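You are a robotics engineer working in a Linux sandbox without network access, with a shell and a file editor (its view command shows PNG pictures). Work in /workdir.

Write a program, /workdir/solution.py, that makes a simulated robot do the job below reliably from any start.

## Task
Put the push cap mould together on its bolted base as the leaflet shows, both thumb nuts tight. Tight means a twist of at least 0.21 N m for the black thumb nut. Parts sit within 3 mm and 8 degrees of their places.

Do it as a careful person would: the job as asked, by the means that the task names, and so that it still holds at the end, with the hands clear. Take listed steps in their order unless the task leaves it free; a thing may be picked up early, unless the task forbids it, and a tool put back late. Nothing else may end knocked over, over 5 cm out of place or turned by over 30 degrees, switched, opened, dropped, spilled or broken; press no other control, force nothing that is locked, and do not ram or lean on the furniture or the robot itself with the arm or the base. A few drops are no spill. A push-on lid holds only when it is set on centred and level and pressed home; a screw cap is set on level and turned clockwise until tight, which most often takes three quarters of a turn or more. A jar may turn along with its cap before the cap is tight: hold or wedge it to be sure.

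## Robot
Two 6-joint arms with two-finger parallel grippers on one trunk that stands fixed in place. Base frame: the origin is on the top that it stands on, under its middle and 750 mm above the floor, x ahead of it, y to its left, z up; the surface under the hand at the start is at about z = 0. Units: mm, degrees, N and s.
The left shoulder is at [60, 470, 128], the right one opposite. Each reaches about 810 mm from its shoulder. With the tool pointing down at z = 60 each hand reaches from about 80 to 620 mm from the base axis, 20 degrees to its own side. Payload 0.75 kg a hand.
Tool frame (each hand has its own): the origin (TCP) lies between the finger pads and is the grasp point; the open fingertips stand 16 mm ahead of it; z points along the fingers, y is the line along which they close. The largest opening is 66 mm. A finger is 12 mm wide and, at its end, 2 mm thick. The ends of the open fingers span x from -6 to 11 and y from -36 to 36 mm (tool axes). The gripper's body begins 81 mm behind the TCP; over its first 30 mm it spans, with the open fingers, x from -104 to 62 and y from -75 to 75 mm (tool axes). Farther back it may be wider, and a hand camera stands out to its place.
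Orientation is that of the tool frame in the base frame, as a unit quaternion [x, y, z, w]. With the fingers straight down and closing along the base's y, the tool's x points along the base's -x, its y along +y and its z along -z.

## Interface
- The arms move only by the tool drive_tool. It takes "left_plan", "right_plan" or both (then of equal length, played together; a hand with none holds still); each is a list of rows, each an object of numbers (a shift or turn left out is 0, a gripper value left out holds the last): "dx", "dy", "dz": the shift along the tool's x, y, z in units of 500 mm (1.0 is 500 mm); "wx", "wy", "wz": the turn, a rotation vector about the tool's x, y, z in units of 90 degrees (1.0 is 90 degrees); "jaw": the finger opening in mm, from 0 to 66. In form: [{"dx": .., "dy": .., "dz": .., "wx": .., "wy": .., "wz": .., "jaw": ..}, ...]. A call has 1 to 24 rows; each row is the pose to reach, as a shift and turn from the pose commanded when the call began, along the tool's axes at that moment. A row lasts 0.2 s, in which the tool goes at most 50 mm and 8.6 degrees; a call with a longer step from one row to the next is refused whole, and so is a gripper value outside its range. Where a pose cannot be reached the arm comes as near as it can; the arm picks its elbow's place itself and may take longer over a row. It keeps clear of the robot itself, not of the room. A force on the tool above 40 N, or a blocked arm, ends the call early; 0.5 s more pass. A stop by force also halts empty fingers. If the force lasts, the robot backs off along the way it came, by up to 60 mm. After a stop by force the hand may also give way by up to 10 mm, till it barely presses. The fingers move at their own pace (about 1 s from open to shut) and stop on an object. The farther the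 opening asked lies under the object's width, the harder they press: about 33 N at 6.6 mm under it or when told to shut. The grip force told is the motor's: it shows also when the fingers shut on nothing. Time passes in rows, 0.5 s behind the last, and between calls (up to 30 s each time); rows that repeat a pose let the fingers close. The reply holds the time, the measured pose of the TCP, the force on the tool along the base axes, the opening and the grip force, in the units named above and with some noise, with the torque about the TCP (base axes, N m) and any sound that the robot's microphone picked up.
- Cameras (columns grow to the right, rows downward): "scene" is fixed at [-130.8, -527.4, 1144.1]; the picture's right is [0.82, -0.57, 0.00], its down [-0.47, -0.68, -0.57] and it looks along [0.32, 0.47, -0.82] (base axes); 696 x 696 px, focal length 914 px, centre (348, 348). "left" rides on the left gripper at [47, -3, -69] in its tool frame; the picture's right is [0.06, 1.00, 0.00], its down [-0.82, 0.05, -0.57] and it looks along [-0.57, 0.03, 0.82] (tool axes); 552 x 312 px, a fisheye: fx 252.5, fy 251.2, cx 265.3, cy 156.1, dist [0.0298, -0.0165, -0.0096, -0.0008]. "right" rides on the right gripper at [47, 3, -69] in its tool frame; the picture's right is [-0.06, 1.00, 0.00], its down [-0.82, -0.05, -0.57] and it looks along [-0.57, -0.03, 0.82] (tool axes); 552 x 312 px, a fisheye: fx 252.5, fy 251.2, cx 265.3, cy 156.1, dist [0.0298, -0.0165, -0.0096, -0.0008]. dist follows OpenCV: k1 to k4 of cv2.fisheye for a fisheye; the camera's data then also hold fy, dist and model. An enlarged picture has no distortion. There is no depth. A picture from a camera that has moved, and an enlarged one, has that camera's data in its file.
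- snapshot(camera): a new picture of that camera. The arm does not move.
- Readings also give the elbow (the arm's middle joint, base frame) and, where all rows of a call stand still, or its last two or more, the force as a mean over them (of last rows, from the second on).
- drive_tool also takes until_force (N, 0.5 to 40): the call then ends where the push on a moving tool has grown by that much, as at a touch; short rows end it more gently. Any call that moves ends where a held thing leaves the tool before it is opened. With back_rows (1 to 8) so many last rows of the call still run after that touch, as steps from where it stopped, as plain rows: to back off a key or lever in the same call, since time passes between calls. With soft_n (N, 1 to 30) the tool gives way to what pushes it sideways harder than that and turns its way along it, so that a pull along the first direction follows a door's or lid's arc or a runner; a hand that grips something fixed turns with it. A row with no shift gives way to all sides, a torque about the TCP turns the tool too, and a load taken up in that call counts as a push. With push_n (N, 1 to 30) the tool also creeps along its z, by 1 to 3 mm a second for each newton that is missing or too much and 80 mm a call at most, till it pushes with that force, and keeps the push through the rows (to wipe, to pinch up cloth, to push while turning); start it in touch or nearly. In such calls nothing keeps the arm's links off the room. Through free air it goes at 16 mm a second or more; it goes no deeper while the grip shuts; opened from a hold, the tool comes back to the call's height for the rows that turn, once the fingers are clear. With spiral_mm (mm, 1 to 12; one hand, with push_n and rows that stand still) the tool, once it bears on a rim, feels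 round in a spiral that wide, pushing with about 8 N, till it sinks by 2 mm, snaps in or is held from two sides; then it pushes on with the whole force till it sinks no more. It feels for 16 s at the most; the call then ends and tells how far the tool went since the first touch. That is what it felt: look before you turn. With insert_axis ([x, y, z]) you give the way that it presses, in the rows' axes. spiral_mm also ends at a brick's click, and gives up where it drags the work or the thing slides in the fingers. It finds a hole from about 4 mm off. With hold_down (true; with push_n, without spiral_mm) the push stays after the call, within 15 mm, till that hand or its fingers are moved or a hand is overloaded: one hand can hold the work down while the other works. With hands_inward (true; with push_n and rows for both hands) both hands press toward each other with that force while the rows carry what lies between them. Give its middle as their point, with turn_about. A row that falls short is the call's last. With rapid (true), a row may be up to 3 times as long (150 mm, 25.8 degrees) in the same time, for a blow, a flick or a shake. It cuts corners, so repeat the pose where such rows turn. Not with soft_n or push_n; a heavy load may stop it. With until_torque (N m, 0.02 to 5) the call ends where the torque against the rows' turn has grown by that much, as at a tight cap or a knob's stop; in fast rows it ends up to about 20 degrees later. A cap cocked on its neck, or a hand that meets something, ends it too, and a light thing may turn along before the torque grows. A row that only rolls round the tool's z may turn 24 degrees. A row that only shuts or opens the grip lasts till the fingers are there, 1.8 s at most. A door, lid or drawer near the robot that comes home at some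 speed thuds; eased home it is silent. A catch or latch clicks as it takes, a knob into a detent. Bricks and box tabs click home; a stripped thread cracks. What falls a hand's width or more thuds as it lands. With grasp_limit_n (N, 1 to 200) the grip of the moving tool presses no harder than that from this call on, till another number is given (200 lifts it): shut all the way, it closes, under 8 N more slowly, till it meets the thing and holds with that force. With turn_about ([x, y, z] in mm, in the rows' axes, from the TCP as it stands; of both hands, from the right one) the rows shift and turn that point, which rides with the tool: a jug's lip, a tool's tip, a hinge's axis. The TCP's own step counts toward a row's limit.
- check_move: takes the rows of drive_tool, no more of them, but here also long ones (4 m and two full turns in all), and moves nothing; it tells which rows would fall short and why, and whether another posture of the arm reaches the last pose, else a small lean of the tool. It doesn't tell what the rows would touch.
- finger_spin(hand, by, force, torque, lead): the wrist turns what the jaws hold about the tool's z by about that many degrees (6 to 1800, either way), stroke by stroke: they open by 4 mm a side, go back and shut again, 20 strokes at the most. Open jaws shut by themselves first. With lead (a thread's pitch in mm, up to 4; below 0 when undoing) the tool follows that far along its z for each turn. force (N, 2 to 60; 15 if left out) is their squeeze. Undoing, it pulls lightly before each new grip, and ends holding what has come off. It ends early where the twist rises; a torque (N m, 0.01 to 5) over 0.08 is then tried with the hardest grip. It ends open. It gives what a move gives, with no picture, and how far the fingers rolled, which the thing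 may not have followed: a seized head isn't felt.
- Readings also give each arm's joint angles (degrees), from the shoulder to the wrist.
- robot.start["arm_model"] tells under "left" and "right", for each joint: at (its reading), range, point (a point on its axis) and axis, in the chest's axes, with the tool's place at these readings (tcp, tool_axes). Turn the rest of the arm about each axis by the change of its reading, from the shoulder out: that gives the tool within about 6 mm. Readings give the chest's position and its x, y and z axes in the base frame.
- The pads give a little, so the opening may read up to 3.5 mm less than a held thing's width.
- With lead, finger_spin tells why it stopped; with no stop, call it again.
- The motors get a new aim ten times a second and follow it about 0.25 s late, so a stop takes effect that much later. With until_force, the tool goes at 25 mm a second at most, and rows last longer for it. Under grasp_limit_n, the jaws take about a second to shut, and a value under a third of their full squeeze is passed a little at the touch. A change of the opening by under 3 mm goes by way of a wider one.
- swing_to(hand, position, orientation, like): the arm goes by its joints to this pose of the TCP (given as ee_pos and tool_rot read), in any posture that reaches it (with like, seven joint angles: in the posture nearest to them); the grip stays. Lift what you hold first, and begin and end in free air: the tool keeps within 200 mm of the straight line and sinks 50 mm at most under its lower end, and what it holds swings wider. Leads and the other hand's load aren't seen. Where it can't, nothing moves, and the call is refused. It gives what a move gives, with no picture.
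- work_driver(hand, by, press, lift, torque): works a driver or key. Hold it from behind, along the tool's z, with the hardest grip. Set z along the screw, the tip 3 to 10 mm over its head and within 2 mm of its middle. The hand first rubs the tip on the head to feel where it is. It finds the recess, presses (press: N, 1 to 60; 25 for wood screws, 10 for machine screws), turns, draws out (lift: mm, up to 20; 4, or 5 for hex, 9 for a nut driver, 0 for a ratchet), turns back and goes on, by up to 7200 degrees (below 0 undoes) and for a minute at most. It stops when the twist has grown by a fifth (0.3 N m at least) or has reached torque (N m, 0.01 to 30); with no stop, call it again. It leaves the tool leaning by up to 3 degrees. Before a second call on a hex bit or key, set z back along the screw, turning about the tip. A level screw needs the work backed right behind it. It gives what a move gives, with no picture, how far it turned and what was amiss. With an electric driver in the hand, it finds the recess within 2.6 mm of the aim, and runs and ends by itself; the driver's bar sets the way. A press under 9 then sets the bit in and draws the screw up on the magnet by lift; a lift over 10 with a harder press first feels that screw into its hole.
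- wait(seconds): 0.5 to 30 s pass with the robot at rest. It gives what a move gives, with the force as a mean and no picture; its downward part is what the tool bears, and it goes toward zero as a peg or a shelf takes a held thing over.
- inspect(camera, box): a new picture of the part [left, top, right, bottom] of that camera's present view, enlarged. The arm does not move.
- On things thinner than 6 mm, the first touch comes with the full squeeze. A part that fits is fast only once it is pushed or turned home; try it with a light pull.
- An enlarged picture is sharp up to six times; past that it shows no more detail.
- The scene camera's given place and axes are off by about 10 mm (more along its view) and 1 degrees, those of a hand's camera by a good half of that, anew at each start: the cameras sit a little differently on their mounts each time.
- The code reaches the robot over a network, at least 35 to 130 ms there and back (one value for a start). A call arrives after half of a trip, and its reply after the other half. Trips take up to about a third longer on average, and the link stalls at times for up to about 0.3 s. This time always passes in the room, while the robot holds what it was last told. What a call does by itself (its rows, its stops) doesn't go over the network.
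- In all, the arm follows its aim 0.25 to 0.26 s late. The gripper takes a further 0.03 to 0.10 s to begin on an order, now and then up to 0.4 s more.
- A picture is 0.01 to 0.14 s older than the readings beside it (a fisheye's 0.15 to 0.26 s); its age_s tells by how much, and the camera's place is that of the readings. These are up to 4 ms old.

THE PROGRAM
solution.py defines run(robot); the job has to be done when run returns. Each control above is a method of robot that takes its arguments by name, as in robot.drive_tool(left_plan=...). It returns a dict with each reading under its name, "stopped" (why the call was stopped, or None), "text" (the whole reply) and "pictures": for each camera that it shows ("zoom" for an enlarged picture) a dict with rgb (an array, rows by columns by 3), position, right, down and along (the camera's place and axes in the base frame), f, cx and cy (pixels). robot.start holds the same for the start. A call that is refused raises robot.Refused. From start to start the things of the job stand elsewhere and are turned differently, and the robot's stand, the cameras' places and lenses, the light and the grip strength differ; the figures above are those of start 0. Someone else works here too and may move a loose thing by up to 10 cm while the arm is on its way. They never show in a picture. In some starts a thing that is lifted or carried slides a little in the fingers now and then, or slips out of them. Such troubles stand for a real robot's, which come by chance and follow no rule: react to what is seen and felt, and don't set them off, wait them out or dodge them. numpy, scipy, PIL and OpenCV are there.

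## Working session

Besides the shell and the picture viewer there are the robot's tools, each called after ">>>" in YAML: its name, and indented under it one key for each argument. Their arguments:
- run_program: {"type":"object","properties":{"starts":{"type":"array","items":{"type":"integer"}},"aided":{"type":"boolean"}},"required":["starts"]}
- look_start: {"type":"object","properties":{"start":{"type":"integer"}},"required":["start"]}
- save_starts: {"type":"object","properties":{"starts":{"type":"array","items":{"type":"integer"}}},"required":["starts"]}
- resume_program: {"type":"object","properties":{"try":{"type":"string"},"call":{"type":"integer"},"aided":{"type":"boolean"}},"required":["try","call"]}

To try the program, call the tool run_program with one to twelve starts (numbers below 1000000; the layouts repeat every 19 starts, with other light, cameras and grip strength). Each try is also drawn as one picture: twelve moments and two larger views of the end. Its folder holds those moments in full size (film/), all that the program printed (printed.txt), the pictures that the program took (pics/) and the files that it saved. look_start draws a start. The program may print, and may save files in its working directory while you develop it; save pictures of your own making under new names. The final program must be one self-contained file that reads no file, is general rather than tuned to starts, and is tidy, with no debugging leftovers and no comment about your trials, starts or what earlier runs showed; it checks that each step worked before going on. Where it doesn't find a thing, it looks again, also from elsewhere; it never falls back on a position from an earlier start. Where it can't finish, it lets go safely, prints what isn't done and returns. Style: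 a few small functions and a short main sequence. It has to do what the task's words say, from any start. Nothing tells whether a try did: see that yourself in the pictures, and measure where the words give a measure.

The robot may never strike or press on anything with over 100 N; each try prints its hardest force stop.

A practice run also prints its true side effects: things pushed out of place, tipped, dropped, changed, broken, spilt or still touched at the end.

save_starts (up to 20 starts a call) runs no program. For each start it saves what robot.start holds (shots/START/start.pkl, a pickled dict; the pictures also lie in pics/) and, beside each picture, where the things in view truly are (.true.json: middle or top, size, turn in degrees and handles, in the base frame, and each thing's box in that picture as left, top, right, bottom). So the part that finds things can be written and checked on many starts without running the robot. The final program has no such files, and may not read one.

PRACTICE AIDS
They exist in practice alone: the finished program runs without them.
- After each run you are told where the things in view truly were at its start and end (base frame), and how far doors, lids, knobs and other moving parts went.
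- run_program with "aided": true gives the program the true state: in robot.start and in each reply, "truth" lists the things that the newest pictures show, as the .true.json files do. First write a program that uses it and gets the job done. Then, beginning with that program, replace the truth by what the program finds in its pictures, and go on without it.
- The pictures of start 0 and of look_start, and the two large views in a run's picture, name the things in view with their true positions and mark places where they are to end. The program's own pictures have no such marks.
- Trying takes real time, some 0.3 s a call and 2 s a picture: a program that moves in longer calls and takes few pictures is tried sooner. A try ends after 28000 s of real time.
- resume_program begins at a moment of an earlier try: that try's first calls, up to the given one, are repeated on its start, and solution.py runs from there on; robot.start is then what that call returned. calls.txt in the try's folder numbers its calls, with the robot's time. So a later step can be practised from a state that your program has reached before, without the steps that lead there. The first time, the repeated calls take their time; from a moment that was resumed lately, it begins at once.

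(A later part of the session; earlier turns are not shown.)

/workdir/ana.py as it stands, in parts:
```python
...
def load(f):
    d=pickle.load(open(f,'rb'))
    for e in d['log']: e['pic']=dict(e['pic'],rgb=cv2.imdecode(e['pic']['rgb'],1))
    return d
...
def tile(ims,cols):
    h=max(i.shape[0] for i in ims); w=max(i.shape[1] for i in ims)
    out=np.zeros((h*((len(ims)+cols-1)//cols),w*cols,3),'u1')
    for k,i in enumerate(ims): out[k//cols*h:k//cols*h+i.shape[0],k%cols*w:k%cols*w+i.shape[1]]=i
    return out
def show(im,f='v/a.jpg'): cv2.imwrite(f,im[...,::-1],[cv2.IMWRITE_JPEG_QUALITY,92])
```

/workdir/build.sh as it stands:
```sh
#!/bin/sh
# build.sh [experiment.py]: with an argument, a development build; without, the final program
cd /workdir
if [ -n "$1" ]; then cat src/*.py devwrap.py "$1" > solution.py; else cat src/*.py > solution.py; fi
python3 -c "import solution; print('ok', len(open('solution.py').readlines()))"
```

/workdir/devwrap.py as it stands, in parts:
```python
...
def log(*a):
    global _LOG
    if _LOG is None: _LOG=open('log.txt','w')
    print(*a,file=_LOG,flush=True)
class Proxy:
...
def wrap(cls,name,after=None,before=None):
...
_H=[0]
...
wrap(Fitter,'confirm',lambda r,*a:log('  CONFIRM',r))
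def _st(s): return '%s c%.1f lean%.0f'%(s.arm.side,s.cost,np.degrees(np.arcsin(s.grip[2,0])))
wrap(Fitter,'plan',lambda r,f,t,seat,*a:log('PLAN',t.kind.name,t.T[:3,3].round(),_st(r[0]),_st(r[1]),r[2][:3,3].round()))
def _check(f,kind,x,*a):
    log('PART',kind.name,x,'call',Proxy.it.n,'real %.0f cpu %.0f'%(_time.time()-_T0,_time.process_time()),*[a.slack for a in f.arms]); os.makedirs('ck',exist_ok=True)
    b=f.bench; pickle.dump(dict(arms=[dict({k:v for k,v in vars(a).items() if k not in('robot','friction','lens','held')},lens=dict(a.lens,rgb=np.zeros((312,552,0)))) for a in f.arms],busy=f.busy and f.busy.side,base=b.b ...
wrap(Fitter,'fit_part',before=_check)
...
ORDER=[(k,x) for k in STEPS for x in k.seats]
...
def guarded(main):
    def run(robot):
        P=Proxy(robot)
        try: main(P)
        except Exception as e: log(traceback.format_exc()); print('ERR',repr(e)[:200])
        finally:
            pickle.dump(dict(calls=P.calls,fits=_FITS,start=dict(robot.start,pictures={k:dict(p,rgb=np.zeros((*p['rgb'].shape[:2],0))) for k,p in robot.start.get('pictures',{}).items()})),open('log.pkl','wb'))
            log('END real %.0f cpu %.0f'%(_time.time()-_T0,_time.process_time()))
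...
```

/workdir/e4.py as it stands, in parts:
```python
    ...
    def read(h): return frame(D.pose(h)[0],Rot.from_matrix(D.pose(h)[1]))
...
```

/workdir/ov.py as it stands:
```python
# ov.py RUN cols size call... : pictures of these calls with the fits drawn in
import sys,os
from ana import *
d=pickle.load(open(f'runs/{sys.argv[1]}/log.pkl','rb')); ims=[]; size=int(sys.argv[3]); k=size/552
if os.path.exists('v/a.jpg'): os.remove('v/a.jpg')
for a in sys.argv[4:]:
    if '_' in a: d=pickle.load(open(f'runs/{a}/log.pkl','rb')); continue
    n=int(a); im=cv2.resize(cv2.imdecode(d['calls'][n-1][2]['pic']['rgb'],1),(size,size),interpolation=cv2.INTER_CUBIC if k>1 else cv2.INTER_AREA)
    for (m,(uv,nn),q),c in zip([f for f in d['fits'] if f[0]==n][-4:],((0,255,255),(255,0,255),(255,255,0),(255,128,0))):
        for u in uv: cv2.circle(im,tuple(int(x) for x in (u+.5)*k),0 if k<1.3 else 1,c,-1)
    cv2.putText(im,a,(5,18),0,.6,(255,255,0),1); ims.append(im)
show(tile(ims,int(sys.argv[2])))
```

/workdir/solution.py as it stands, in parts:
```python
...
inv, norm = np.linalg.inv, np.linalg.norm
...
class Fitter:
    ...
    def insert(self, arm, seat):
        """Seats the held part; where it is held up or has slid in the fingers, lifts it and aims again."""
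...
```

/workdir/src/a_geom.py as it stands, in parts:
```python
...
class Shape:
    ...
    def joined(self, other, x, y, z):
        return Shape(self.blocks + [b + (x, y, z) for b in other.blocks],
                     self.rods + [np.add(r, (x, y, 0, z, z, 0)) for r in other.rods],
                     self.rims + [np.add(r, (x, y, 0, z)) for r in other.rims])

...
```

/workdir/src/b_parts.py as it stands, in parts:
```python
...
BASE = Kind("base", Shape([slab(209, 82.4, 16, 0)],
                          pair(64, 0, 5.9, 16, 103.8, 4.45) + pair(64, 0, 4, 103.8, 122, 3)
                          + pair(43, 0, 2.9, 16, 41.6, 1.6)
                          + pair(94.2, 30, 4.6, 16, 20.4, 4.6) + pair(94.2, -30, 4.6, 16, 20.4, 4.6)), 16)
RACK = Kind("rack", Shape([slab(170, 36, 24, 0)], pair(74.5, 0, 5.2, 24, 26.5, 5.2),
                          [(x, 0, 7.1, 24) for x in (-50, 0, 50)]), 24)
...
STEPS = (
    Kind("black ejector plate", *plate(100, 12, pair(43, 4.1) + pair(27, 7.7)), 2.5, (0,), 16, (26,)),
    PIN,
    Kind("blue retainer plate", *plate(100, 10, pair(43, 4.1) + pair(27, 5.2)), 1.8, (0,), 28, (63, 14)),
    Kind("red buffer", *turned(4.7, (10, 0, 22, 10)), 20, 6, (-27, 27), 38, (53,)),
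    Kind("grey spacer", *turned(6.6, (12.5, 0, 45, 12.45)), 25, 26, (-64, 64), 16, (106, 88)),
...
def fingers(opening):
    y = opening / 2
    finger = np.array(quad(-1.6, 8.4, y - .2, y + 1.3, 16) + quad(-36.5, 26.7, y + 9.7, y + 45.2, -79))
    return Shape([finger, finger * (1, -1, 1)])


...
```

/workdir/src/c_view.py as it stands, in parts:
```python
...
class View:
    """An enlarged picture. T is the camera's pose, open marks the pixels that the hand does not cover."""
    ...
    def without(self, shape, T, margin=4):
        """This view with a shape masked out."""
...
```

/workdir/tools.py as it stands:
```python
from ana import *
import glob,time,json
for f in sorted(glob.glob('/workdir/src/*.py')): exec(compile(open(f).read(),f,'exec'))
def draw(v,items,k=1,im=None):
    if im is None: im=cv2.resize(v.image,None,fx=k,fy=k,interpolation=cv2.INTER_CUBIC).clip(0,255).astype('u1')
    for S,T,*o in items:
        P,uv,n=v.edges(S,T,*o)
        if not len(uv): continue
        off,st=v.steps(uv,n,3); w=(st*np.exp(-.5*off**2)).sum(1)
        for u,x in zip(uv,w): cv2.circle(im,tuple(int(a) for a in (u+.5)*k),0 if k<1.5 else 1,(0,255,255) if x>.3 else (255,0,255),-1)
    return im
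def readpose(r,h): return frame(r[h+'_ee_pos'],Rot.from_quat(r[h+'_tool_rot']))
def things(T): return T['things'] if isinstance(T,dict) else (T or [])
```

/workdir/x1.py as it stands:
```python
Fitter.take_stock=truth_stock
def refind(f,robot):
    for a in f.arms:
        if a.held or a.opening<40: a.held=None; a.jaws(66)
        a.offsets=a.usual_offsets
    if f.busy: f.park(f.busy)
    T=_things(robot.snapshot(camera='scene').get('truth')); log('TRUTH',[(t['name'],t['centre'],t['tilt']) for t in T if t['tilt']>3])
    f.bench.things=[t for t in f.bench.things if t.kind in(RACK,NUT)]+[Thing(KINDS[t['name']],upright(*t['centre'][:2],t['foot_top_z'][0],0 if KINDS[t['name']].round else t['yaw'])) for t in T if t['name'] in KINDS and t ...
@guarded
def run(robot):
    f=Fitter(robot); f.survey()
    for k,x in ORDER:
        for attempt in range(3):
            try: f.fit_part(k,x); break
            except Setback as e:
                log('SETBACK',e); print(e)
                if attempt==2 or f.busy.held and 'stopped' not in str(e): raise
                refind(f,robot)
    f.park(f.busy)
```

```bash
cd /workdir && cat > pl.sh <<'E'
#!/bin/sh
# pl.sh RUN N [lines] : log of the Nth part
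awk -v n=$2 '/^PART/{k++} k==n' runs/$1/log.txt | sed 's/  */ /g;s/ F \[.*//;s/\[ /[/g;s/ \]/]/g' | cut -c1-170 | head -${3:-60}
E
chmod +x pl.sh; grep CAL runs/022_*/log.txt | sed 's/array//g;s/  */ /g'; ./pl.sh 022_start12 1; ./pl.sh 022_start13 1 42
```

```text
runs/022_start10/log.txt:CAL (([-0.99, 0.21, -0.2 , 4.33, -0.57, 1.11]), ([ 48.26, -8.2 , -76.11])) (([ 0.92, 0.93, -1.8 , -1.58, -1.22, 1.04]), ([ 50.3 , -0.13, -69.62])) [309.6 54.21] 90.62463254743174 rms [0.36 0.51 0.67 0.24 0.14 0.09]
runs/022_start12/log.txt:CAL (([ 1.02, -0.3 , 0.05, -3.03, -0.08, -3.52]), ([ 43.59, 2.02, -59.89])) (([-0.23, 0.2 , -0.48, -0.14, 0.76, -0.99]), ([ 41.1 , 0.39, -60. ])) [306.14 48.98] 90.12655566362479 rms [0.47 0.73 0.44 0.24 0.13 0.06]
runs/022_start13/log.txt:CAL (([ 0.03, 0.07, -0.71, 2.55, 1.03, -0.39]), ([ 57.54, -7.24, -73.45])) (([ 0.43, 1.01, -1.86, -0.46, -0.91, -2.15]), ([ 44.64, -1.7 , -59.14])) [308.51 104.35] 90.60575384047907 rms [0.43 0.7 0.37 0.26 0.21 0.05]
runs/022_start14/log.txt:CAL (([ 1.01, -0.04, -0.51, -2.41, 0.99, 1.77]), ([ 43.75, 4.72, -64.92])) (([ 0.79, 0.26, -0.72, -2.43, -0.04, -1.27]), ([ 41.73, 5.77, -62.41])) [305.6 49.08] 90.43284803747676 rms [0.34 0.75 0.44 0.3 0.18 0.09]
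runs/022_start8/log.txt:CAL (([ 0.65, -0.41, -0.14, -3.17, -0.95, -1.1 ]), ([ 42.03, 3.06, -62.74])) (([-0.38, -0.23, 0.39, -0.66, 0.63, -3.94]), ([ 52.09, 3.47, -66.91])) [306.32 46.2 ] 89.7390051942736 rms [0.42 0.68 0.6 0.2 0.2 0.08]
runs/022_start9/log.txt:CAL (([-0.29, 0.25, 0.1 , 2.16, 0.74, 0.54]), ([ 47.97, -1.71, -72.19])) (([-0.11, -0.03, -0.74, 2.44, -1.17, 1.39]), ([ 39.09, 7.5 , -64.01])) [156.08 2.91] 90.70113858660063 rms [0.65 0.52 0.83 0.21 0.37 0.06]
PART black ejector plate 0 call 53 real 65 cpu 7 [0.32 0.44 0.33 0.04 0.05 0.24] [0.34 0.49 0.31 0.04 0.07 0.4]
PLAN black ejector plate [108. 324. 0.] left c0.5 lean-0 left c0.5 lean-0 [306. 49. 16.]
 #55 t90 l p45 [101.7 312.9 91.4] err [-1.2 -0.3 2.4 0.3 -0.1 -0.]
 #56 look f534 | black ejecto [108.0, 324.0, 6.0] y-115.0 t0
 fit 0.72 [108.7 322.7 1.] d [-0.4 0.18 0.83 0.55 -0.31 0.15]
 #57 t93 l p15 [104.9 310.8 33.7] err [1.3 -0.7 -1.1 -0.1 0. 0.7]
 #58 t94 l p15 [104.5 311.3 33.9] err [0.9 -0.3 -1. -0.1 0.2 0.4]
 #59 drive_tool TEXT left hand out of reach, approached as far as the arm can: row 1 (row 1: the arm would meet the robot's body; short by 4.0 mm and 1.0 degrees)
 #59 t95 l p8 [104.5 311.2 33.8] err [0.9 -0.4 12.4 -0.2 0.1 0.3]
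 #60 t96 l p7 [104.4 310.8 23.4] err [0.5 -0.8 2.1 -0.6 -0.2 -0.2]
 #61 t98 l p7 [104.5 311.4 18.8] err [0.5 0.3 -1.1 0.3 -0.1 -0.]
 crept [0.67 0.26 -0.48] [2.29 0.84 0.17]
 #62 jaws 0 -> 56.2 32.4 [104.2 311.9 18.4]
 #63 t101 l p12 [107.3 324.1 27.9] err [-1.2 2.3 -3.9 0.8 0.1 0.]
 #64 t104 l p45 [186.6 77. 131.2] err [5.6 -6.2 -6.8 -0.3 0.1 0.1]
 #65 look f428 | black ejecto [185.0, 77.0, 130.0] y-89.0 t30
 hold 0.81 [0.42 0.03 1.85 1.38 -29.57 0.39]
 #66 look f356 | black ejecto [185.0, 77.0, 130.0] y-89.0 t30
 mould 0.75 [-0.62 -0.07 1.35 -0.08 -0.21 -0.02]
 doff [0.16 0.18 -0.05 -0.1 -0.03 0.16]
 #67 t107 l p30 [291. 84. 139.6] err [2. -2.9 1.8 -0.7 -0.5 -0.6]
 #68 t110 l p15 [298.5 66.2 50.5] err [-0.1 0.7 0.5 -0. 0. 0.1]
 #69 t111 l p15 [298.6 65.1 49.7] err [0.1 -0.4 -0.3 0.1 0.2 0.1]
 #70 t112 l p15 [297.7 66.6 47.1] err [-0.7 1. -3. 0.4 0.4 0.2]
 #71 t114 l p7 [304.3 56.1 43.7] err [0.3 2.9 -1.6 0.7 0.1 0.2]
 #72 t115 l p7 [304.1 55.4 43.4] err [-1.4 4.4 2.3 1.1 0.4 0.3]
 #73 t117 l p7 [304.2 54.3 42.9] err [-1.2 3.5 1.9 0.8 0.5 0.4]
 #74 t118 l p7 [304.4 54. 42.8] err [-1.1 3.4 1.8 1. 0.5 -0.1]
 #75 drive_tool TEXT stops so far: 1, the hardest at 48 N stopped in row 2 (left hand): the force on the tool passed its limit at 48 N (the readings are from after the st
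SETBACK the left arm was stopped: stopped in row 2 (left hand): the force on the tool passed its limit at 48 N (the readings are from after the stop); the commanded pose 
 #76 drive_tool TEXT stops so far: 1, the hardest at 48 N
 #76 jaws 66 -> 66.1 0.0 [304.4 38.4 60.4]
 #77 drive_tool TEXT stops so far: 1, the hardest at 48 N
 #77 t124 l p45 [312.3 445.7 271.4] err [3.2 -2.5 1.4 1. 0.6 -0.5]
 #78 snapshot TEXT taken
TRUTH [('black ejector plate', [304.0, 59.0, 39.0], 20)]
PART black ejector plate 0 call 53 real 65 cpu 8 [0.3 0.44 0.38 0.02 0.04 0.21] [0.3 0.56 0.34 0.02 0.05 0.3]
PLAN black ejector plate [231. 354. 0.] left c0.6 lean-0 left c0.6 lean-0 [309. 104. 16.]
 #54 t88 l p45 [241.4 358.7 88.2] err [-0.7 0. -0.8 0.1 -0.1 -0.]
 #55 look f570 | black ejecto [231.0, 354.0, 6.0] y23.0 t0
 fit 0.64 [232.8 358. 2.1] d [-0.23 -0.07 0.94 -0.35 0.49 0.31]
 #56 t90 l p15 [244.9 362.7 35.8] err [0.9 -0.2 -0.2 0.2 -0.1 -0.3]
 #57 t92 l p8 [243.7 362.7 23.3] err [-0.3 -0.3 0.8 -0.2 0. 0.2]
 #58 t93 l p7 [244. 362.7 20.4] err [0.1 -0.2 -0.5 -0.2 0.1 -0.]
 crept [0.03 -0.27 -0.05] [-0.18 0.29 0.18]
 #59 jaws 0 -> 55.7 31.2 [244.2 363. 20.1]
 #60 t96 l p12 [229.1 359.8 29.2] err [-3.4 1.5 -3.4 0.3 0.2 0.1]
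 #62 t102 l p45 [184. 137.5 139.6] err [1.3 0.9 1.5 0.2 0.1 0.2]
 #63 look f515 | black ejecto [181.0, 134.0, 145.0] y-90.0 t1
 hold 0.84 [-0.98 -0.07 0.39 0.18 -0.34 -0.34]
 #64 look f426 | black ejecto [181.0, 134.0, 145.0] y-90.0 t1
 mould 0.69 [0.89 -0.41 -0.14 -0.04 -0.52 0.11]
 doff [0.19 -0.05 -0.1 -0.3 0.28 0.35]
 #65 t105 l p30 [308.9 104.1 137.9] err [0.4 -0.1 -0.1 -0.2 0.1 0.2]
 #66 t108 l p15 [308.6 103.1 51.5] err [-0. -1.1 1.6 -0.3 -0.2 -0.]
 #67 t109 l p7 [308.6 104.8 45.1] err [0.1 0.3 -0.9 0.3 0.1 -0.1]
 crept [0.06 0.45 1.15] [0.34 0.12 -0.06]
 #68 t111 l p7 [310.1 105.1 38.4] err [1.5 0.9 1.4 0.1 -0.3 -0.1]
 lower 26 True [1.56 0.7 -3.58] [0.66 0.14 -0.09]
 #69 t112 l p7 [310.2 105.2 20.9] err [1.6 0.7 0.9 0.3 -0.1 -0.]
 #70 t114 l p7 [310.3 105.2 17.8] err [2.9 1.4 5.9 0. -0.4 -0.1]
 #71 t115 l p7 [310.3 105.2 17.8] err [4.1 1.9 6.8 0.1 -0.8 -0.1]
 #72 t117 l p7 [310.3 105.1 17.8] err [5.4 2.5 6.8 0.1 -1. -0.2]
 #73 rock 1.5 [310.3 105.1 17.8]
 #74 t121 l p7 [310.3 105.1 17.9] err [6.7 3.1 6.9 0.1 -1. -0.1]
 #75 rock 2.5 [310.3 105. 17.9]
 lower 0 False [1.74 0.66 1.88] [-0.02 0.69 -0.06]
 #76 t127 l p7 [309.9 107.4 52.4] err [1.5 2.8 -5.8 0.9 0.4 -0.]
 #77 t130 l p45 [181.2 136.5 138.3] err [-1.8 -0.8 0.3 -0.1 -0.1 -0.4]
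 #78 look f515 | black ejecto [179.0, 134.0, 143.0] y-90.0 t0
 hold 0.84 [0.02 0. -0.08 -0.17 0.36 -0.17]
 #79 look f422 | black ejecto [179.0, 134.0, 143.0] y-90.0 t0
 mould 0.67 [-0.08 -0.55 0.21 0. -0.29 -0.03]
 doff [0.38 -0.07 -0.13 -0.47 0.38 0.53]
 #80 t133 l p30 [308.1 104.8 142.3] err [-0.3 0.6 4.3 -0.2 -0.2 0.4]
 #81 t136 l p15 [309.6 103.8 51.3] err [1. -0.4 1.4 -0.3 -0. -0.1]
 #82 t137 l p7 [307.7 104.2 45.2] err [-0.8 -0. -0.7 -0.2 0. -0.]
 #83 t138 l p7 [308.9 104.2 44.3] err [-0.3 -0.2 -0.6 -0.2 -0.2 -0.2]
```

```bash
cd /workdir && ./pl.sh 022_start10 2 | tail -12;  ./pl.sh 022_start10 3 400 | grep -E "PLAN|look|hold|mould|lower|crept" | head -40; ./pl.sh 022_start9 5 22
```

```text
 #112 rock 1.5 [309.5 27. 29.2]
 #113 t189 r p7 [309.4 26.8 29.2] err [-0.5 1.4 6.2 0.4 -0.1 -0.1]
 #114 rock 2.5 [310.3 27.8 29.1]
 lower 6 False [0.44 0.59 1.08] [-0.44 -0.57 0.1]
 #115 t194 r p7 [309.8 26.1 42.3] err [-0.1 -0.5 -1.7 -0.5 0. 0.]
 #116 t197 r p45 [310.3 26.1 46.4] err [0.5 -1.4 2.4 0.3 0.1 -0.2]
 #117 look f478 | ejector pin [305.0, 31.0, 79.0] y-178.0 t20
 hold 0.79 [-3.26 0.04 0.98 0.06 -1.24 0.04]
 mould 0.64 [-0.06 1.44 0.97 -0.25 0.11 0.26]
 doff [0.24 -0.29 0.41 -0.35 -0.17 0.54]
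 #118 t199 r p15 [309.1 28.3 34.7] err [-0.8 1.2 -1.3 -0.1 0. -0.]
 #119 t200 r p7 [309.3 27.7 31.1] err [-0.3 0. 0.4 0.1 0.1 0.1]
PLAN ejector pin [480. -150. 4.] right c1.3 lean-28 right c0.9 lean-28 [309. 81. 22.]
 #156 look f813 | ejector pin [480.0, -150.0, 39.0] y-90.0 t0
 crept [1.22 0.15 0.9] [0.13 0.46 -0.25]
 #163 look f478 | ejector pin [301.0, 81.0, 79.0] y-59.0 t1
 hold 0.69 [0.16 -0.63 3.92 -0.19 -2.87 0.09]
 mould 0.68 [2.4 0.03 -1.04 0.07 -0.51 -0.26]
 crept [1.21 2.34 3.44] [-0.12 0.34 0.29]
 lower 6 False [-0.71 1.33 4.75] [-0.44 0.72 0.11]
 #179 look f478 | ejector pin [304.0, 77.0, 74.0] y-59.0 t1
 hold 0.61 [-1.67 0.01 -1.6 0.03 -0.54 -0.01]
 mould 0.66 [-0.27 -0.17 0.32 -0.01 0.06 0.19]
 crept [0.59 1.38 4.83] [0.07 -0.43 0.28]
 lower 6 False [-0.15 0.96 5.62] [-0.54 -0.41 0.51]
 #194 look f478 | ejector pin [307.0, 73.0, 72.0] y-56.0 t3
 hold 0.60 [-0.7 -0.02 -0.15 -0.17 -3.49 0.07]
 mould 0.59 [0. 0.02 0.21 -0.09 -0.09 -0.05]
 crept [0.74 2.66 3.9] [-0.16 -0.29 -0.08]
 lower 6 False [0.08 1.63 5.12] [-0.8 -0.43 0.2]
 #210 look f478 | ejector pin [304.0, 73.0, 73.0] y-56.0 t1
 hold 0.59 [0.26 0.01 -1.39 0.07 -1.81 -0.02]
 mould 0.60 [-0.32 -0.25 -0.65 0.12 0.09 -0.05]
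 crept [0.95 2.47 4.94] [0.15 -0.08 0.01]
 lower 6 False [-1.26 -0.65 5.3] [-0.88 -0.05 0.38]
 #226 look f478 | ejector pin [308.0, 74.0, 70.0] y-55.0 t5
 hold 0.52 [-1.38 -0.03 0.35 -0.04 -5.73 0.01]
 mould 0.57 [0.12 0. 0.55 -0.13 -0.21 0.1]
 crept [0.44 2.09 2.96] [-0.11 -0.3 0.46]
 lower 6 False [-0.43 0.95 3.56] [-0.93 -0.55 0.8]
PART red buffer -27 call 152 real 176 cpu 17 [0.28 0.57 0.28 0.02 0.05 0.23] [0.24 0.57 0.28 0.03 0.03 0.26]
PLAN red buffer [73. 27. 0.] left c22.5 lean-0 left c0.0 lean-0 [156. -24. 38.]
 #153 drive_tool TEXT left hand out of reach, approached as far as the arm can: row 11 (row 11: the arm would meet the robot's body; short by 13.0 mm and 0.0 degrees)
 #153 t245 l p45 [73.1 21.7 95.3] err [0.1 -2.3 16.3 -0.1 0.2 -0.2]
 #154 look f1148 | ejector pin [155.0, 27.0, 57.0] y-45.0 t0 | red buffer [73.0, 27.0, 11.0] y-96.0 t0
 fit 0.71 [73.6 28.1 0.2] d [-0.06 -0.08 0.53 -0.28 0. 0.02]
 #155 drive_tool TEXT left hand out of reach, approached as far as the arm can: row 2 (row 2: the arm would meet the robot's body; short by 11.0 mm and 0.0 degrees)
 #155 t246 l p15 [73. 23.1 86.5] err [-0.6 -2.1 42.2 0.2 0.2 -0.3]
 #156 drive_tool TEXT left hand out of reach, approached as far as the arm can: row 1 (row 1: the arm would meet the robot's body; short by 7.0 mm and 0.0 degrees)
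 #156 t247 l p15 [73. 23.2 86.4] err [-0.6 -2. 42.1 0.2 0.2 -0.3]
 #157 drive_tool TEXT left hand out of reach, approached as far as the arm can: row 1 (row 1: the arm would meet the robot's body; short by 7.0 mm and 0.0 degrees)
 #157 t248 l p15 [73. 23.3 86.2] err [-0.6 -1.9 41.9 0.2 0.2 -0.3]
 #158 drive_tool TEXT left hand out of reach, approached as far as the arm can: row 1 (row 1: the arm would meet the robot's body; short by 4.0 mm and 0.0 degrees)
 #158 t248 l p8 [73. 23.4 86.] err [-0.6 -1.8 61.7 0.2 0.2 -0.3]
 #159 drive_tool TEXT left hand out of reach, approached as far as the arm can: row 2 (row 2: the arm would meet the robot's body; short by 5.0 mm and 1.0 degrees)
 #159 t250 l p7 [73.2 22.7 82.7] err [-0.1 -4.3 51.3 -5.6 -0.2 -0.]
 #160 drive_tool TEXT left hand out of reach, approached as far as the arm can: row 1 (row 1: the arm would meet the robot's body; short by 3.0 mm and 0.0 degrees)
 #160 t250 l p7 [73.2 22.8 82.5] err [-0.2 -3.8 51.5 -5.4 -0.1 0.]
 #161 drive_tool TEXT left hand out of reach, approached as far as the arm can: row 1 (row 1: the arm would meet the robot's body; short by 3.0 mm and 0.0 degrees)
 #161 t251 l p7 [73.2 22.9 82.4] err [-0.2 -3.7 51.5 -5.3 -0.1 0.]
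 #162 drive_tool TEXT left hand out of reach, approached as far as the arm can: row 1 (row 1: the arm would meet the robot's body; short by 4.0 mm and 0.0 degrees)
 #162 t252 l p7 [73.2 23. 82.2] err [-0.2 -3.6 51.3 -5.3 -0.1 0.]
```

```bash
cd /workdir && ./pl.sh 022_start14 14 | sed -n '12,52p';  ./pl.sh 022_start8 14 400 | grep -E "PLAN|look|hold|mould|lower" | head -24; grep -E "^PART|lower.*False|rock" runs/022_start8/log.txt runs/022_start14/log.txt -h | grep -B1 -E "rock|False" | sed 's/ call.*//;s/  */ /g' | cut -c1-70 | head -40
```

```text
 #476 t732 r p12 [401.6 -46. 34.1] err [-0.6 0.4 2.1 0.6 -0.4 0.]
 #477 t736 r p45 [121.7 39.2 22.1] err [1.7 -0.5 -2.9 -0.6 -0.1 0.1]
 #478 look f435 | brass guide [119.0, 41.0, 36.0] y153.0 t1
 hold 0.69 [-0.82 0.05 0.31 0.28 -0.36 -0.01]
 #479 t738 r p15 [119.7 40.3 7.] err [-0.3 0.4 -0. -0.1 -0. 0.1]
 #480 t740 r p7 [119.5 40.4 -0.1] err [-0.1 0. 1. 0.2 0.1 -0.1]
 #481 t741 r p7 [119.6 40.4 -1.3] err [-0.1 -0.1 3.8 0.4 0. -0.1]
 #482 t742 r p7 [119.9 42.3 31.1] err [-0.1 -0.1 1.2 0.2 -0. -0.1]
 #483 jaws 38 -> 38.5 0.0 [119.5 43.9 33.]
 #484 t745 r p15 [118.5 43.5 64.6] err [-1. -0.5 1.7 0.1 0.2 -0.5]
PLAN brass guide bush [120. 40. 0.] left c0.0 lean-0 left c0.0 lean-0 [305. 113. 79.]
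 #485 t750 r p45 [312.4 -450.4 269.5] err [3.4 -2.2 -0.5 0. -0. 0.3]
 #486 t754 l p45 [119.9 39. 85.1] err [-0.6 2. 2.1 -0. 0.3 0.4]
 #487 look f1080 | brass guide [117.0, 41.0, 13.0] y153.0 t0
 fit 0.49 [118.2 39.1 -1.3] d [0.36 -0.39 -1.41 -0.43 -0.32 -0.01]
 #488 t756 l p15 [120.9 35.6 45.] err [2.4 -0.8 -1.8 0.1 -0.1 0.2]
 #489 t757 l p15 [118.2 36.6 47.3] err [-0.3 0.3 0.6 -0.2 0.1 -0.]
 #490 t759 l p8 [116.9 36.4 33.5] err [-1.5 0. -0.8 0.1 -0.1 -0.5]
 #491 t760 l p7 [117.7 35.6 32.4] err [-0.3 -0.7 -0. -0.3 0.2 0.2]
 crept [-0.73 -0.76 0.17] [-0.13 -0.24 -0.37]
 #492 jaws 0 -> 22.8 32.8 [117.8 36. 31.9]
 #493 t763 l p12 [121.9 40.7 28.3] err [3. 1. -0.8 0.4 -0.2 0.]
 #494 t766 l p45 [303.3 115.5 137.2] err [-1.8 2.3 -0.8 0.2 0. -0.]
 #495 look f443 | brass guide [302.0, 116.0, 150.0] y175.0 t1
 hold 0.77 [-0.07 -0.7 -0.35 -0.24 -0.55 -0.01]
 mould 0.69 [0.87 -0.39 -0.3 -0.38 -0.21 0.05]
 doff [-0.07 0.12 -0.28 0.01 0.38 -0.02]
 #496 t769 l p15 [305.2 111.4 126.2] err [0.2 -1.7 -3.8 0.2 0.2 0.1]
 #497 t770 l p15 [305.4 114.8 132.7] err [0.3 1.7 2.7 0.1 -0. 0.1]
 #498 t771 l p15 [305.5 111. 128.6] err [0.4 -2. -1.4 -0.2 0. 0.1]
 #499 t773 l p7 [304.7 112.4 125.5] err [-0.4 -0.1 0.8 -0.2 0.1 0.]
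 #500 t774 l p7 [305. 112.4 124.4] err [0. -0.5 0.2 -0.1 0. -0.1]
 #501 t776 l p7 [306.2 112. 124.8] err [0.9 -0.8 0.4 -0.1 -0.2 0.1]
 #502 t777 l p7 [305.8 111.9 124.8] err [0.3 -0.8 -0. -0.2 -0.2 0.]
 #503 t778 l p7 [304.3 114.8 125.1] err [-0.8 1.8 0.3 0.4 0.3 -0.1]
 crept [-0.85 1.74 1.14] [1.25 0.67 -0.04]
 #504 t780 l p7 [306.1 113. 116.] err [1. -0.6 -0.9 -0.1 -0.3 0.]
 lower 43 True [0.96 -0.11 -5.95] [1.72 0.81 0.01]
 #505 t781 l p7 [306.2 111.9 109.6] err [0.9 -1. 1.7 -0.3 -0.3 0.]
 #506 t783 l p7 [304.9 113.3 105.2] err [0.5 -0.7 0.3 0. -0.1 0.1]
 crept [-0.19 0.2 -0.78] [0.54 0.27 0.13]
PLAN brass guide bush [343. -101. 0.] right c0.0 lean-0 right c0.0 lean-0 [120. 60. 0.]
 #521 look f1080 | brass guide [305.0, -14.0, 92.0] y-135.0 t0 | brass guide [343.0, -101.0, 13.0] y-156.0 t0
 #528 look f473 | brass guide [118.0, 63.0, 39.0] y-147.0 t0
 hold 0.74 [-0.68 0.07 0.78 0.21 -0.46 -0.02]
PLAN brass guide bush [120. 60. 0.] left c0.0 lean-0 left c0.0 lean-0 [307. 110. 79.]
 #538 look f1051 | brass guide [117.0, 61.0, 13.0] y-147.0 t0
 #545 look f438 | brass guide [306.0, 116.0, 150.0] y-126.0 t1
 hold 0.72 [-0.56 0.24 0.19 0.23 -0.99 0.02]
 mould 0.70 [0.53 -0.91 0.05 -0.22 -0.24 0.01]
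 lower 43 True [-0.18 0.47 -3.48] [1.24 0.91 0.18]
 lower 25 True [0.05 -0.31 -4.76] [0.73 0.66 -0.18]
 lower 18 True [0.03 -0.24 -4.06] [1.27 1.13 -0.15]
 lower 0 False [0.19 -0.45 2.85] [0.44 0.55 0.47]
 #567 look f438 | brass guide [305.0, 114.0, 153.0] y-126.0 t0
 hold 0.73 [0.01 -0.01 -0.01 -0.1 -0.34 0.02]
 mould 0.67 [-0.26 0.1 -0.59 0.06 -0.03 0.]
 lower 43 True [0.26 -1.28 -3.71] [0.94 0.91 0.]
 lower 25 True [0.48 -0.7 -4.44] [0.58 0.45 0.21]
 lower 18 True [0.38 -0.02 -4.7] [1.48 0.86 0.08]
 lower 0 False [0.53 -0.39 3.3] [0.08 0.44 -0.01]
 #588 look f438 | brass guide [305.0, 113.0, 152.0] y-127.0 t1
 hold 0.68 [-0.02 -0.02 0.12 -0. -1.88 -0.02]
 mould 0.66 [-0.05 0.02 0.05 0.01 -0.01 -0.01]
 lower 43 True [0.29 -0.59 -5.08] [1.09 0.56 -0.12]
PART ejector pin 27
 #121 rock 1.5 [306.5 73.7 22.4]
--
PART brass guide bush -64
 #440 rock 1.5 [306.1 -17.4 80.8]
 #442 rock 2.5 [306.1 -17.4 80.8]
 lower 0 False [0.03 0.43 1.8 ] [-0.4 0.23 0.33]
 #462 rock 1.5 [306.3 -17.7 80.7]
 #464 rock 2.5 [306.3 -17.7 80.7]
 lower 0 False [0.24 0.07 1.66] [-0.42 0.44 0.35]
 #486 rock 1.5 [305.9 -17.5 80.6]
 #488 rock 2.5 [306. -17.4 80.6]
 lower 0 False [-0.01 0.41 1.61] [-0.6 0.06 0.22]
PART brass guide bush 64
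 #562 rock 1.5 [306.8 109.7 81.9]
 #564 rock 2.5 [306.8 109.7 81.9]
 lower 0 False [ 0.19 -0.45 2.85] [0.44 0.55 0.47]
 #583 rock 1.5 [306.9 110.3 82.4]
 #585 rock 2.5 [307.1 109.8 82.3]
 lower 0 False [ 0.53 -0.39 3.3 ] [ 0.08 0.44 -0.01]
 #600 rock 1.5 [307.3 109.7 82.3]
 #602 rock 2.5 [307.2 109.6 82.3]
 lower 0 False [ 0.57 -0.57 3.3 ] [0.2 0.51 0.17]
 #619 rock 1.5 [306.8 110. 82.5]
 #621 rock 2.5 [306.9 109.8 82.5]
 lower 0 False [ 0.25 -0.43 3.52] [0.3 0.55 0.04]
 #640 rock 1.5 [307.1 109.8 82.4]
 #642 rock 2.5 [307.1 109.8 82.4]
 lower 0 False [ 0.44 -0.45 3.4 ] [ 0.22 0.5 -0.19]
--
PART silver core plate 0
 #327 rock 1.5 [305.6 48.3 64.9]
 #329 rock 2.5 [305.6 48.5 64.9]
 lower 0 False [ 0.04 -0.55 3.86] [ 0.81 -0.2 -0.14]
--
PART brass guide bush 64
 #513 rock 1.5 [305.5 112.6 81.8]
 #515 rock 2.5 [305.5 112.6 81.9]
 lower 0 False [ 0.36 -0.52 2.87] [ 0.34 0.34 -0.37]
 #532 rock 1.5 [305.6 112.8 81.1]
```

```bash
cd /workdir && ./pl.sh 022_start10 2 400 | grep -E "PLAN|look|hold|lower|CONF"; ./pl.sh 022_start8 13 400 | grep -E "look|hold|CONF|jaws" | tail -5; ./pl.sh 022_start8 1 400 | grep -E "look|hold|CONF|fit" | tail -5;  python3 ov.py 022_start10 3 480 117 163 179 022_start8 545 567 588
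```

```text
PLAN ejector pin [480. -200. 4.] right c0.3 lean12 right c1.7 lean12 [310. 27. 22.]
 #79 look f1348 | ejector pin [480.0, -200.0, 39.0] y-90.0 t0
 #88 look f478 | ejector pin [300.0, 23.0, 81.0] y-178.0 t1
 hold 0.59 [-1.09 -0.59 -0.73 0.61 -2.85 0.16]
 lower 6 True [0.59 -0.61 -3.84] [-0.58 0.08 -0.15]
 lower 0 False [0.4 0.57 1.7] [-0.66 0.34 -0.28]
 #104 look f478 | ejector pin [306.0, 22.0, 76.0] y-178.0 t0
 hold 0.84 [-5.39 0.08 -1.6 -0.08 -18.04 -0.04]
 lower 6 False [0.44 0.59 1.08] [-0.44 -0.57 0.1]
 #117 look f478 | ejector pin [305.0, 31.0, 79.0] y-178.0 t20
 hold 0.79 [-3.26 0.04 0.98 0.06 -1.24 0.04]
 lower 6 False [-0.56 0.24 -2.92] [-0.93 0.52 -0.08]
 #129 look f478 | ejector pin [305.0, 37.0, 81.0] y-176.0 t23
 hold 0.69 [-0.34 0.12 -1.2 0.11 -0.25 0.09]
 lower 6 False [-0.35 0.56 -2.98] [-0.64 0.43 0.11]
 #142 look f478 | ejector pin [306.0, 37.0, 83.0] y-175.0 t25
 hold 0.66 [-3.61 -0.07 6.75 -0.61 -4.98 -0.47]
 lower 6 True [0.94 0.58 -3.53] [-0.37 -0.02 -0.12]
 lower 0 True [-1.19 0.61 -5.51] [-0.74 0.6 0.04]
 #149 look f478 | ejector pin [304.0, 39.0, 61.0] y-176.0 t29
 hold 0.25 [-3.96 0.21 2.76 0.23 0.04 0.2]
 #153 look f823 | ejector pin [315.0, 50.0, 32.0] y-160.0 t90
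 CONFIRM True
 #515 look f473 | brass guide [305.0, -14.0, 93.0] y-135.0 t1
 hold 0.59 [0.09 -0.04 -0.21 0.23 -2. 0.02]
 #517 jaws 38 -> 38.4 0.1 [307.1 -16. 115.6]
 #519 look f690 | gold cavity [305.0, 50.0, 87.0] y-90.0 t0 | brass guide [305.0, -14.0, 92.0] y-135.0 t0 | copper core [305.0, 24.0, 80.0] y-124.0 t0
 CONFIRM True
 #70 look f438 | black ejecto [305.0, 50.0, 22.0] y-90.0 t0
 hold 0.80 [0.04 0. -0.1 0.06 0.13 -0.]
 #74 look f416 | black ejecto [305.0, 50.0, 22.0] y-90.0 t0
 fit 0.74 [307.3 46.4 17.3] d [0.14 0.17 1.14 0.68 -0.1 -0.52]
 CONFIRM True
```

View /workdir/v/a.jpg

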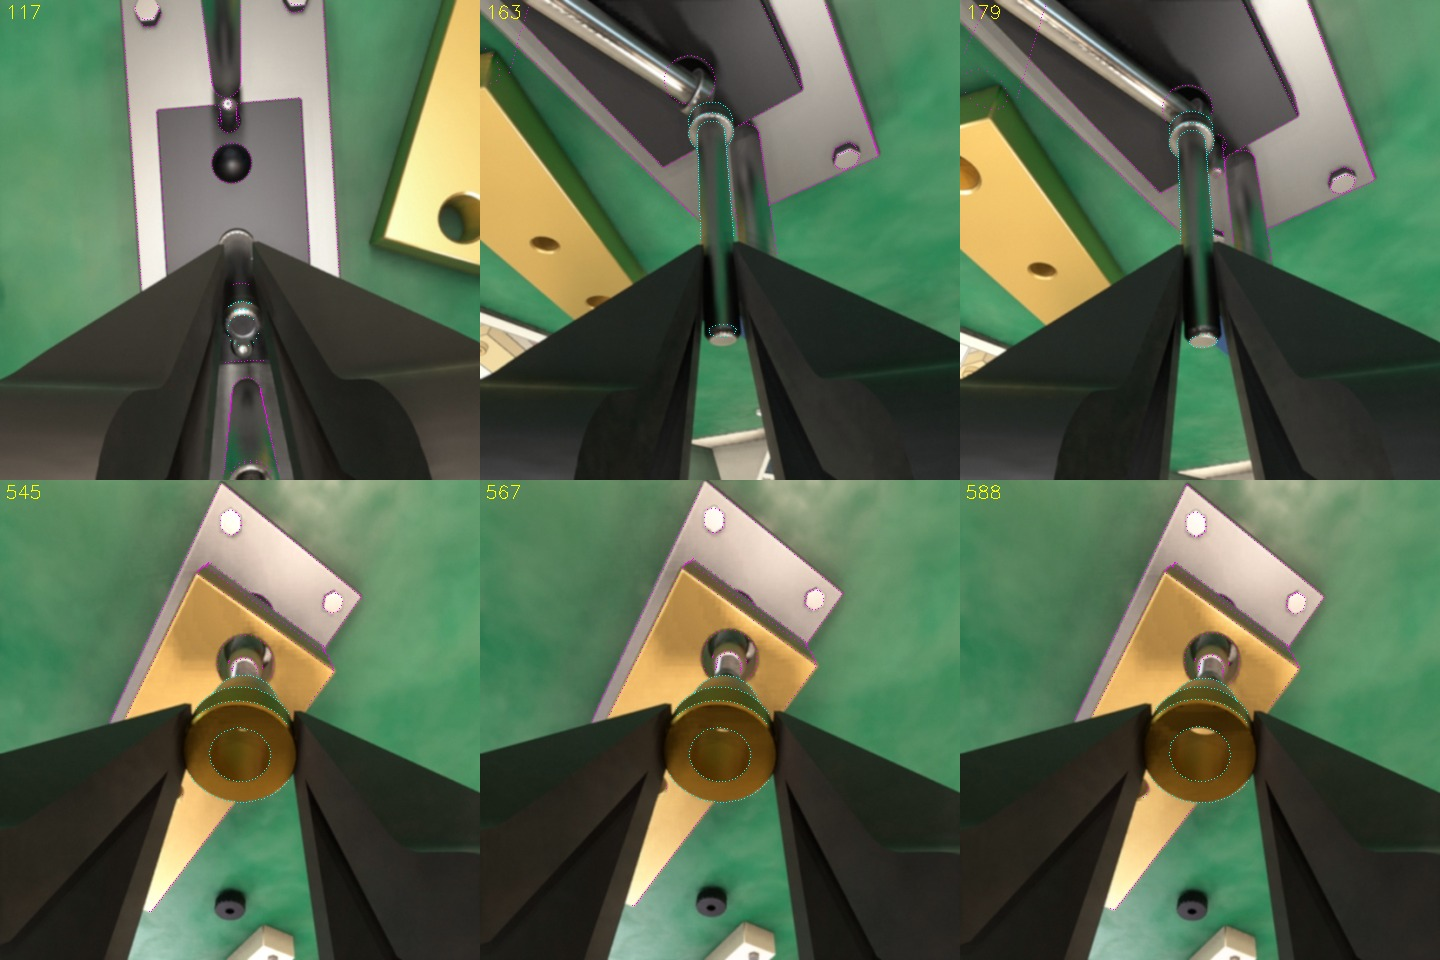

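```bash
cd /workdir && python3 - <<'E'
p='devwrap.py'; s=open(p).read()
s=s.replace("def _st(s)",'''_CASES=[]; _IDX=[0]
def case(tag,f,a,kind,**k): _CASES.append(dict(tag=tag,n=Proxy.it.n,tool=a.tool,mount=a.mount,opening=a.opening,base=f.bench.base,idx=_IDX[0],kind=kind and kind.name,**k))
wrap(Fitter,'measure_hold',lambda v,f,a:case('hold',f,a,a.held.kind,before=_H[0],T=a.held.T))
wrap(Fitter,'confirm',lambda r,f,a,kind,seat:case('confirm',f,a,kind,T=seat))
wrap(Fitter,'inspect_thing',lambda r,f,a,t:case('close',f,a,t.kind,T=t.T))
wrap(Bench,'chart',lambda r,b,v:_CASES.append(dict(tag='survey',n=v.n,tool=v.T@inv(v.arm.mount),mount=v.arm.mount,opening=66,base=b.base,idx=_IDX[0])))
def _st(s)''')
s=s.replace("def _check(f,kind,x,*a):\n","def _check(f,kind,x,*a):\n    _IDX[0]=ORDER.index((kind,x))\n")
s=s.replace("fits=_FITS,","fits=_FITS,cases=_CASES,")
open(p,'w').write(s)
E
cat > replay.py <<'E'
# replay.py RUN... : runs solution.py (dev build) against logged replies; stores the cases in data/cases
import sys,os,pickle,cv2,importlib,numpy as np
sys.path.insert(0,'/workdir'); os.makedirs('/tmp/rp',exist_ok=True); os.makedirs('/workdir/data/cases',exist_ok=True); os.chdir('/tmp/rp')
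import solution
class R:
    class Refused(Exception): pass
    def __init__(s,d): s.start=d['start']; s.calls=list(d['calls'])
    def __getattr__(s,name):
        def call(**kw):
            n,k,e=s.calls.pop(0); assert n==name,(n,name)
            if 'pic' in e: e=dict(e,pictures=dict(zoom=dict(e['pic'],rgb=cv2.imdecode(e['pic']['rgb'],1))))
            return e
        return call
for r in sys.argv[1:]:
    importlib.reload(solution); d=pickle.load(open(f'/workdir/runs/{r}/log.pkl','rb')); solution.run(R(d))
    pickle.dump(solution._CASES,open(f'/workdir/data/cases/{r}.pkl','wb')); print(r,solution.Proxy.it.n,len(d['calls']),len(solution._CASES))
E
./build.sh x1.py; python3 replay.py $(ls runs | grep -E '^(022|018|017)') 2>&1 | grep -v "^the\|ERR"
```

```text
ok 1171
017_start11 54 53 14
017_start2 54 53 14
017_start4 54 53 14
017_start7 54 53 14
018_start1 81 129 16
018_start26 73 120 16
018_start3 73 291 16
018_start6 78 210 16
022_start10 97 240 20
022_start12 78 78 16
022_start13 143 143 20
022_start14 596 596 77
022_start8 260 643 44
022_start9 119 164 24
```

```bash
cd /workdir && cat >> tools.py <<'E'
import os
KINDS={k.name:k for k in (*STEPS,RACK)}
ORDER=[(k,x) for k in STEPS for x in k.seats]
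def mould_at(i):
    m=BASE.shape
    for k,x in ORDER[:i]: m=m.joined(k.shape,x,0,k.level)
    return m
def cases(run,tag):
    d=pickle.load(open(f'/workdir/runs/{run}/log.pkl','rb')); f=f'/workdir/data/cases/{run}.pkl'
    for c in pickle.load(open(f,'rb')) if os.path.exists(f) else d.get('cases',[]):
        if c['tag']==tag and c['n']<=len(d['calls']) and 'pic' in d['calls'][c['n']-1][2]:
            e=d['calls'][c['n']-1][2]; v=View(dict(e['pic'],rgb=cv2.imdecode(e['pic']['rgb'],1)),c['tool']@c['mount']).without(fingers(c['opening']),c['tool'])
            yield dict(c,view=v,truth=things(e.get('truth')),run=run,kind=KINDS.get(c.get('kind')),truth0=things(d['start'].get('truth')))
def runs(*pre): return sorted(r for r in os.listdir('/workdir/runs') if r.startswith(pre))
E
python3 - <<'E'
from tools import *
ims=[]
for c in cases('022_start14','confirm'):
    v=c['view']; ims.append(cv2.resize(draw(v,[(c['kind'].shape,c['T'],[(mould_at(c['idx']),c['base'])])]),(300,300),interpolation=cv2.INTER_AREA))
for c in list(cases('022_start14','hold')):
    if not c['kind'].round and (c['tool']@c['T'])[2,3]<90 and len(ims)<15 and (c['tool']@c['T'])[0,3]>290: ims.append(cv2.resize(c['view'].image.astype('u1'),(300,300),interpolation=cv2.INTER_AREA))
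show(tile(ims,5))
E
```

```text
(no output)
```

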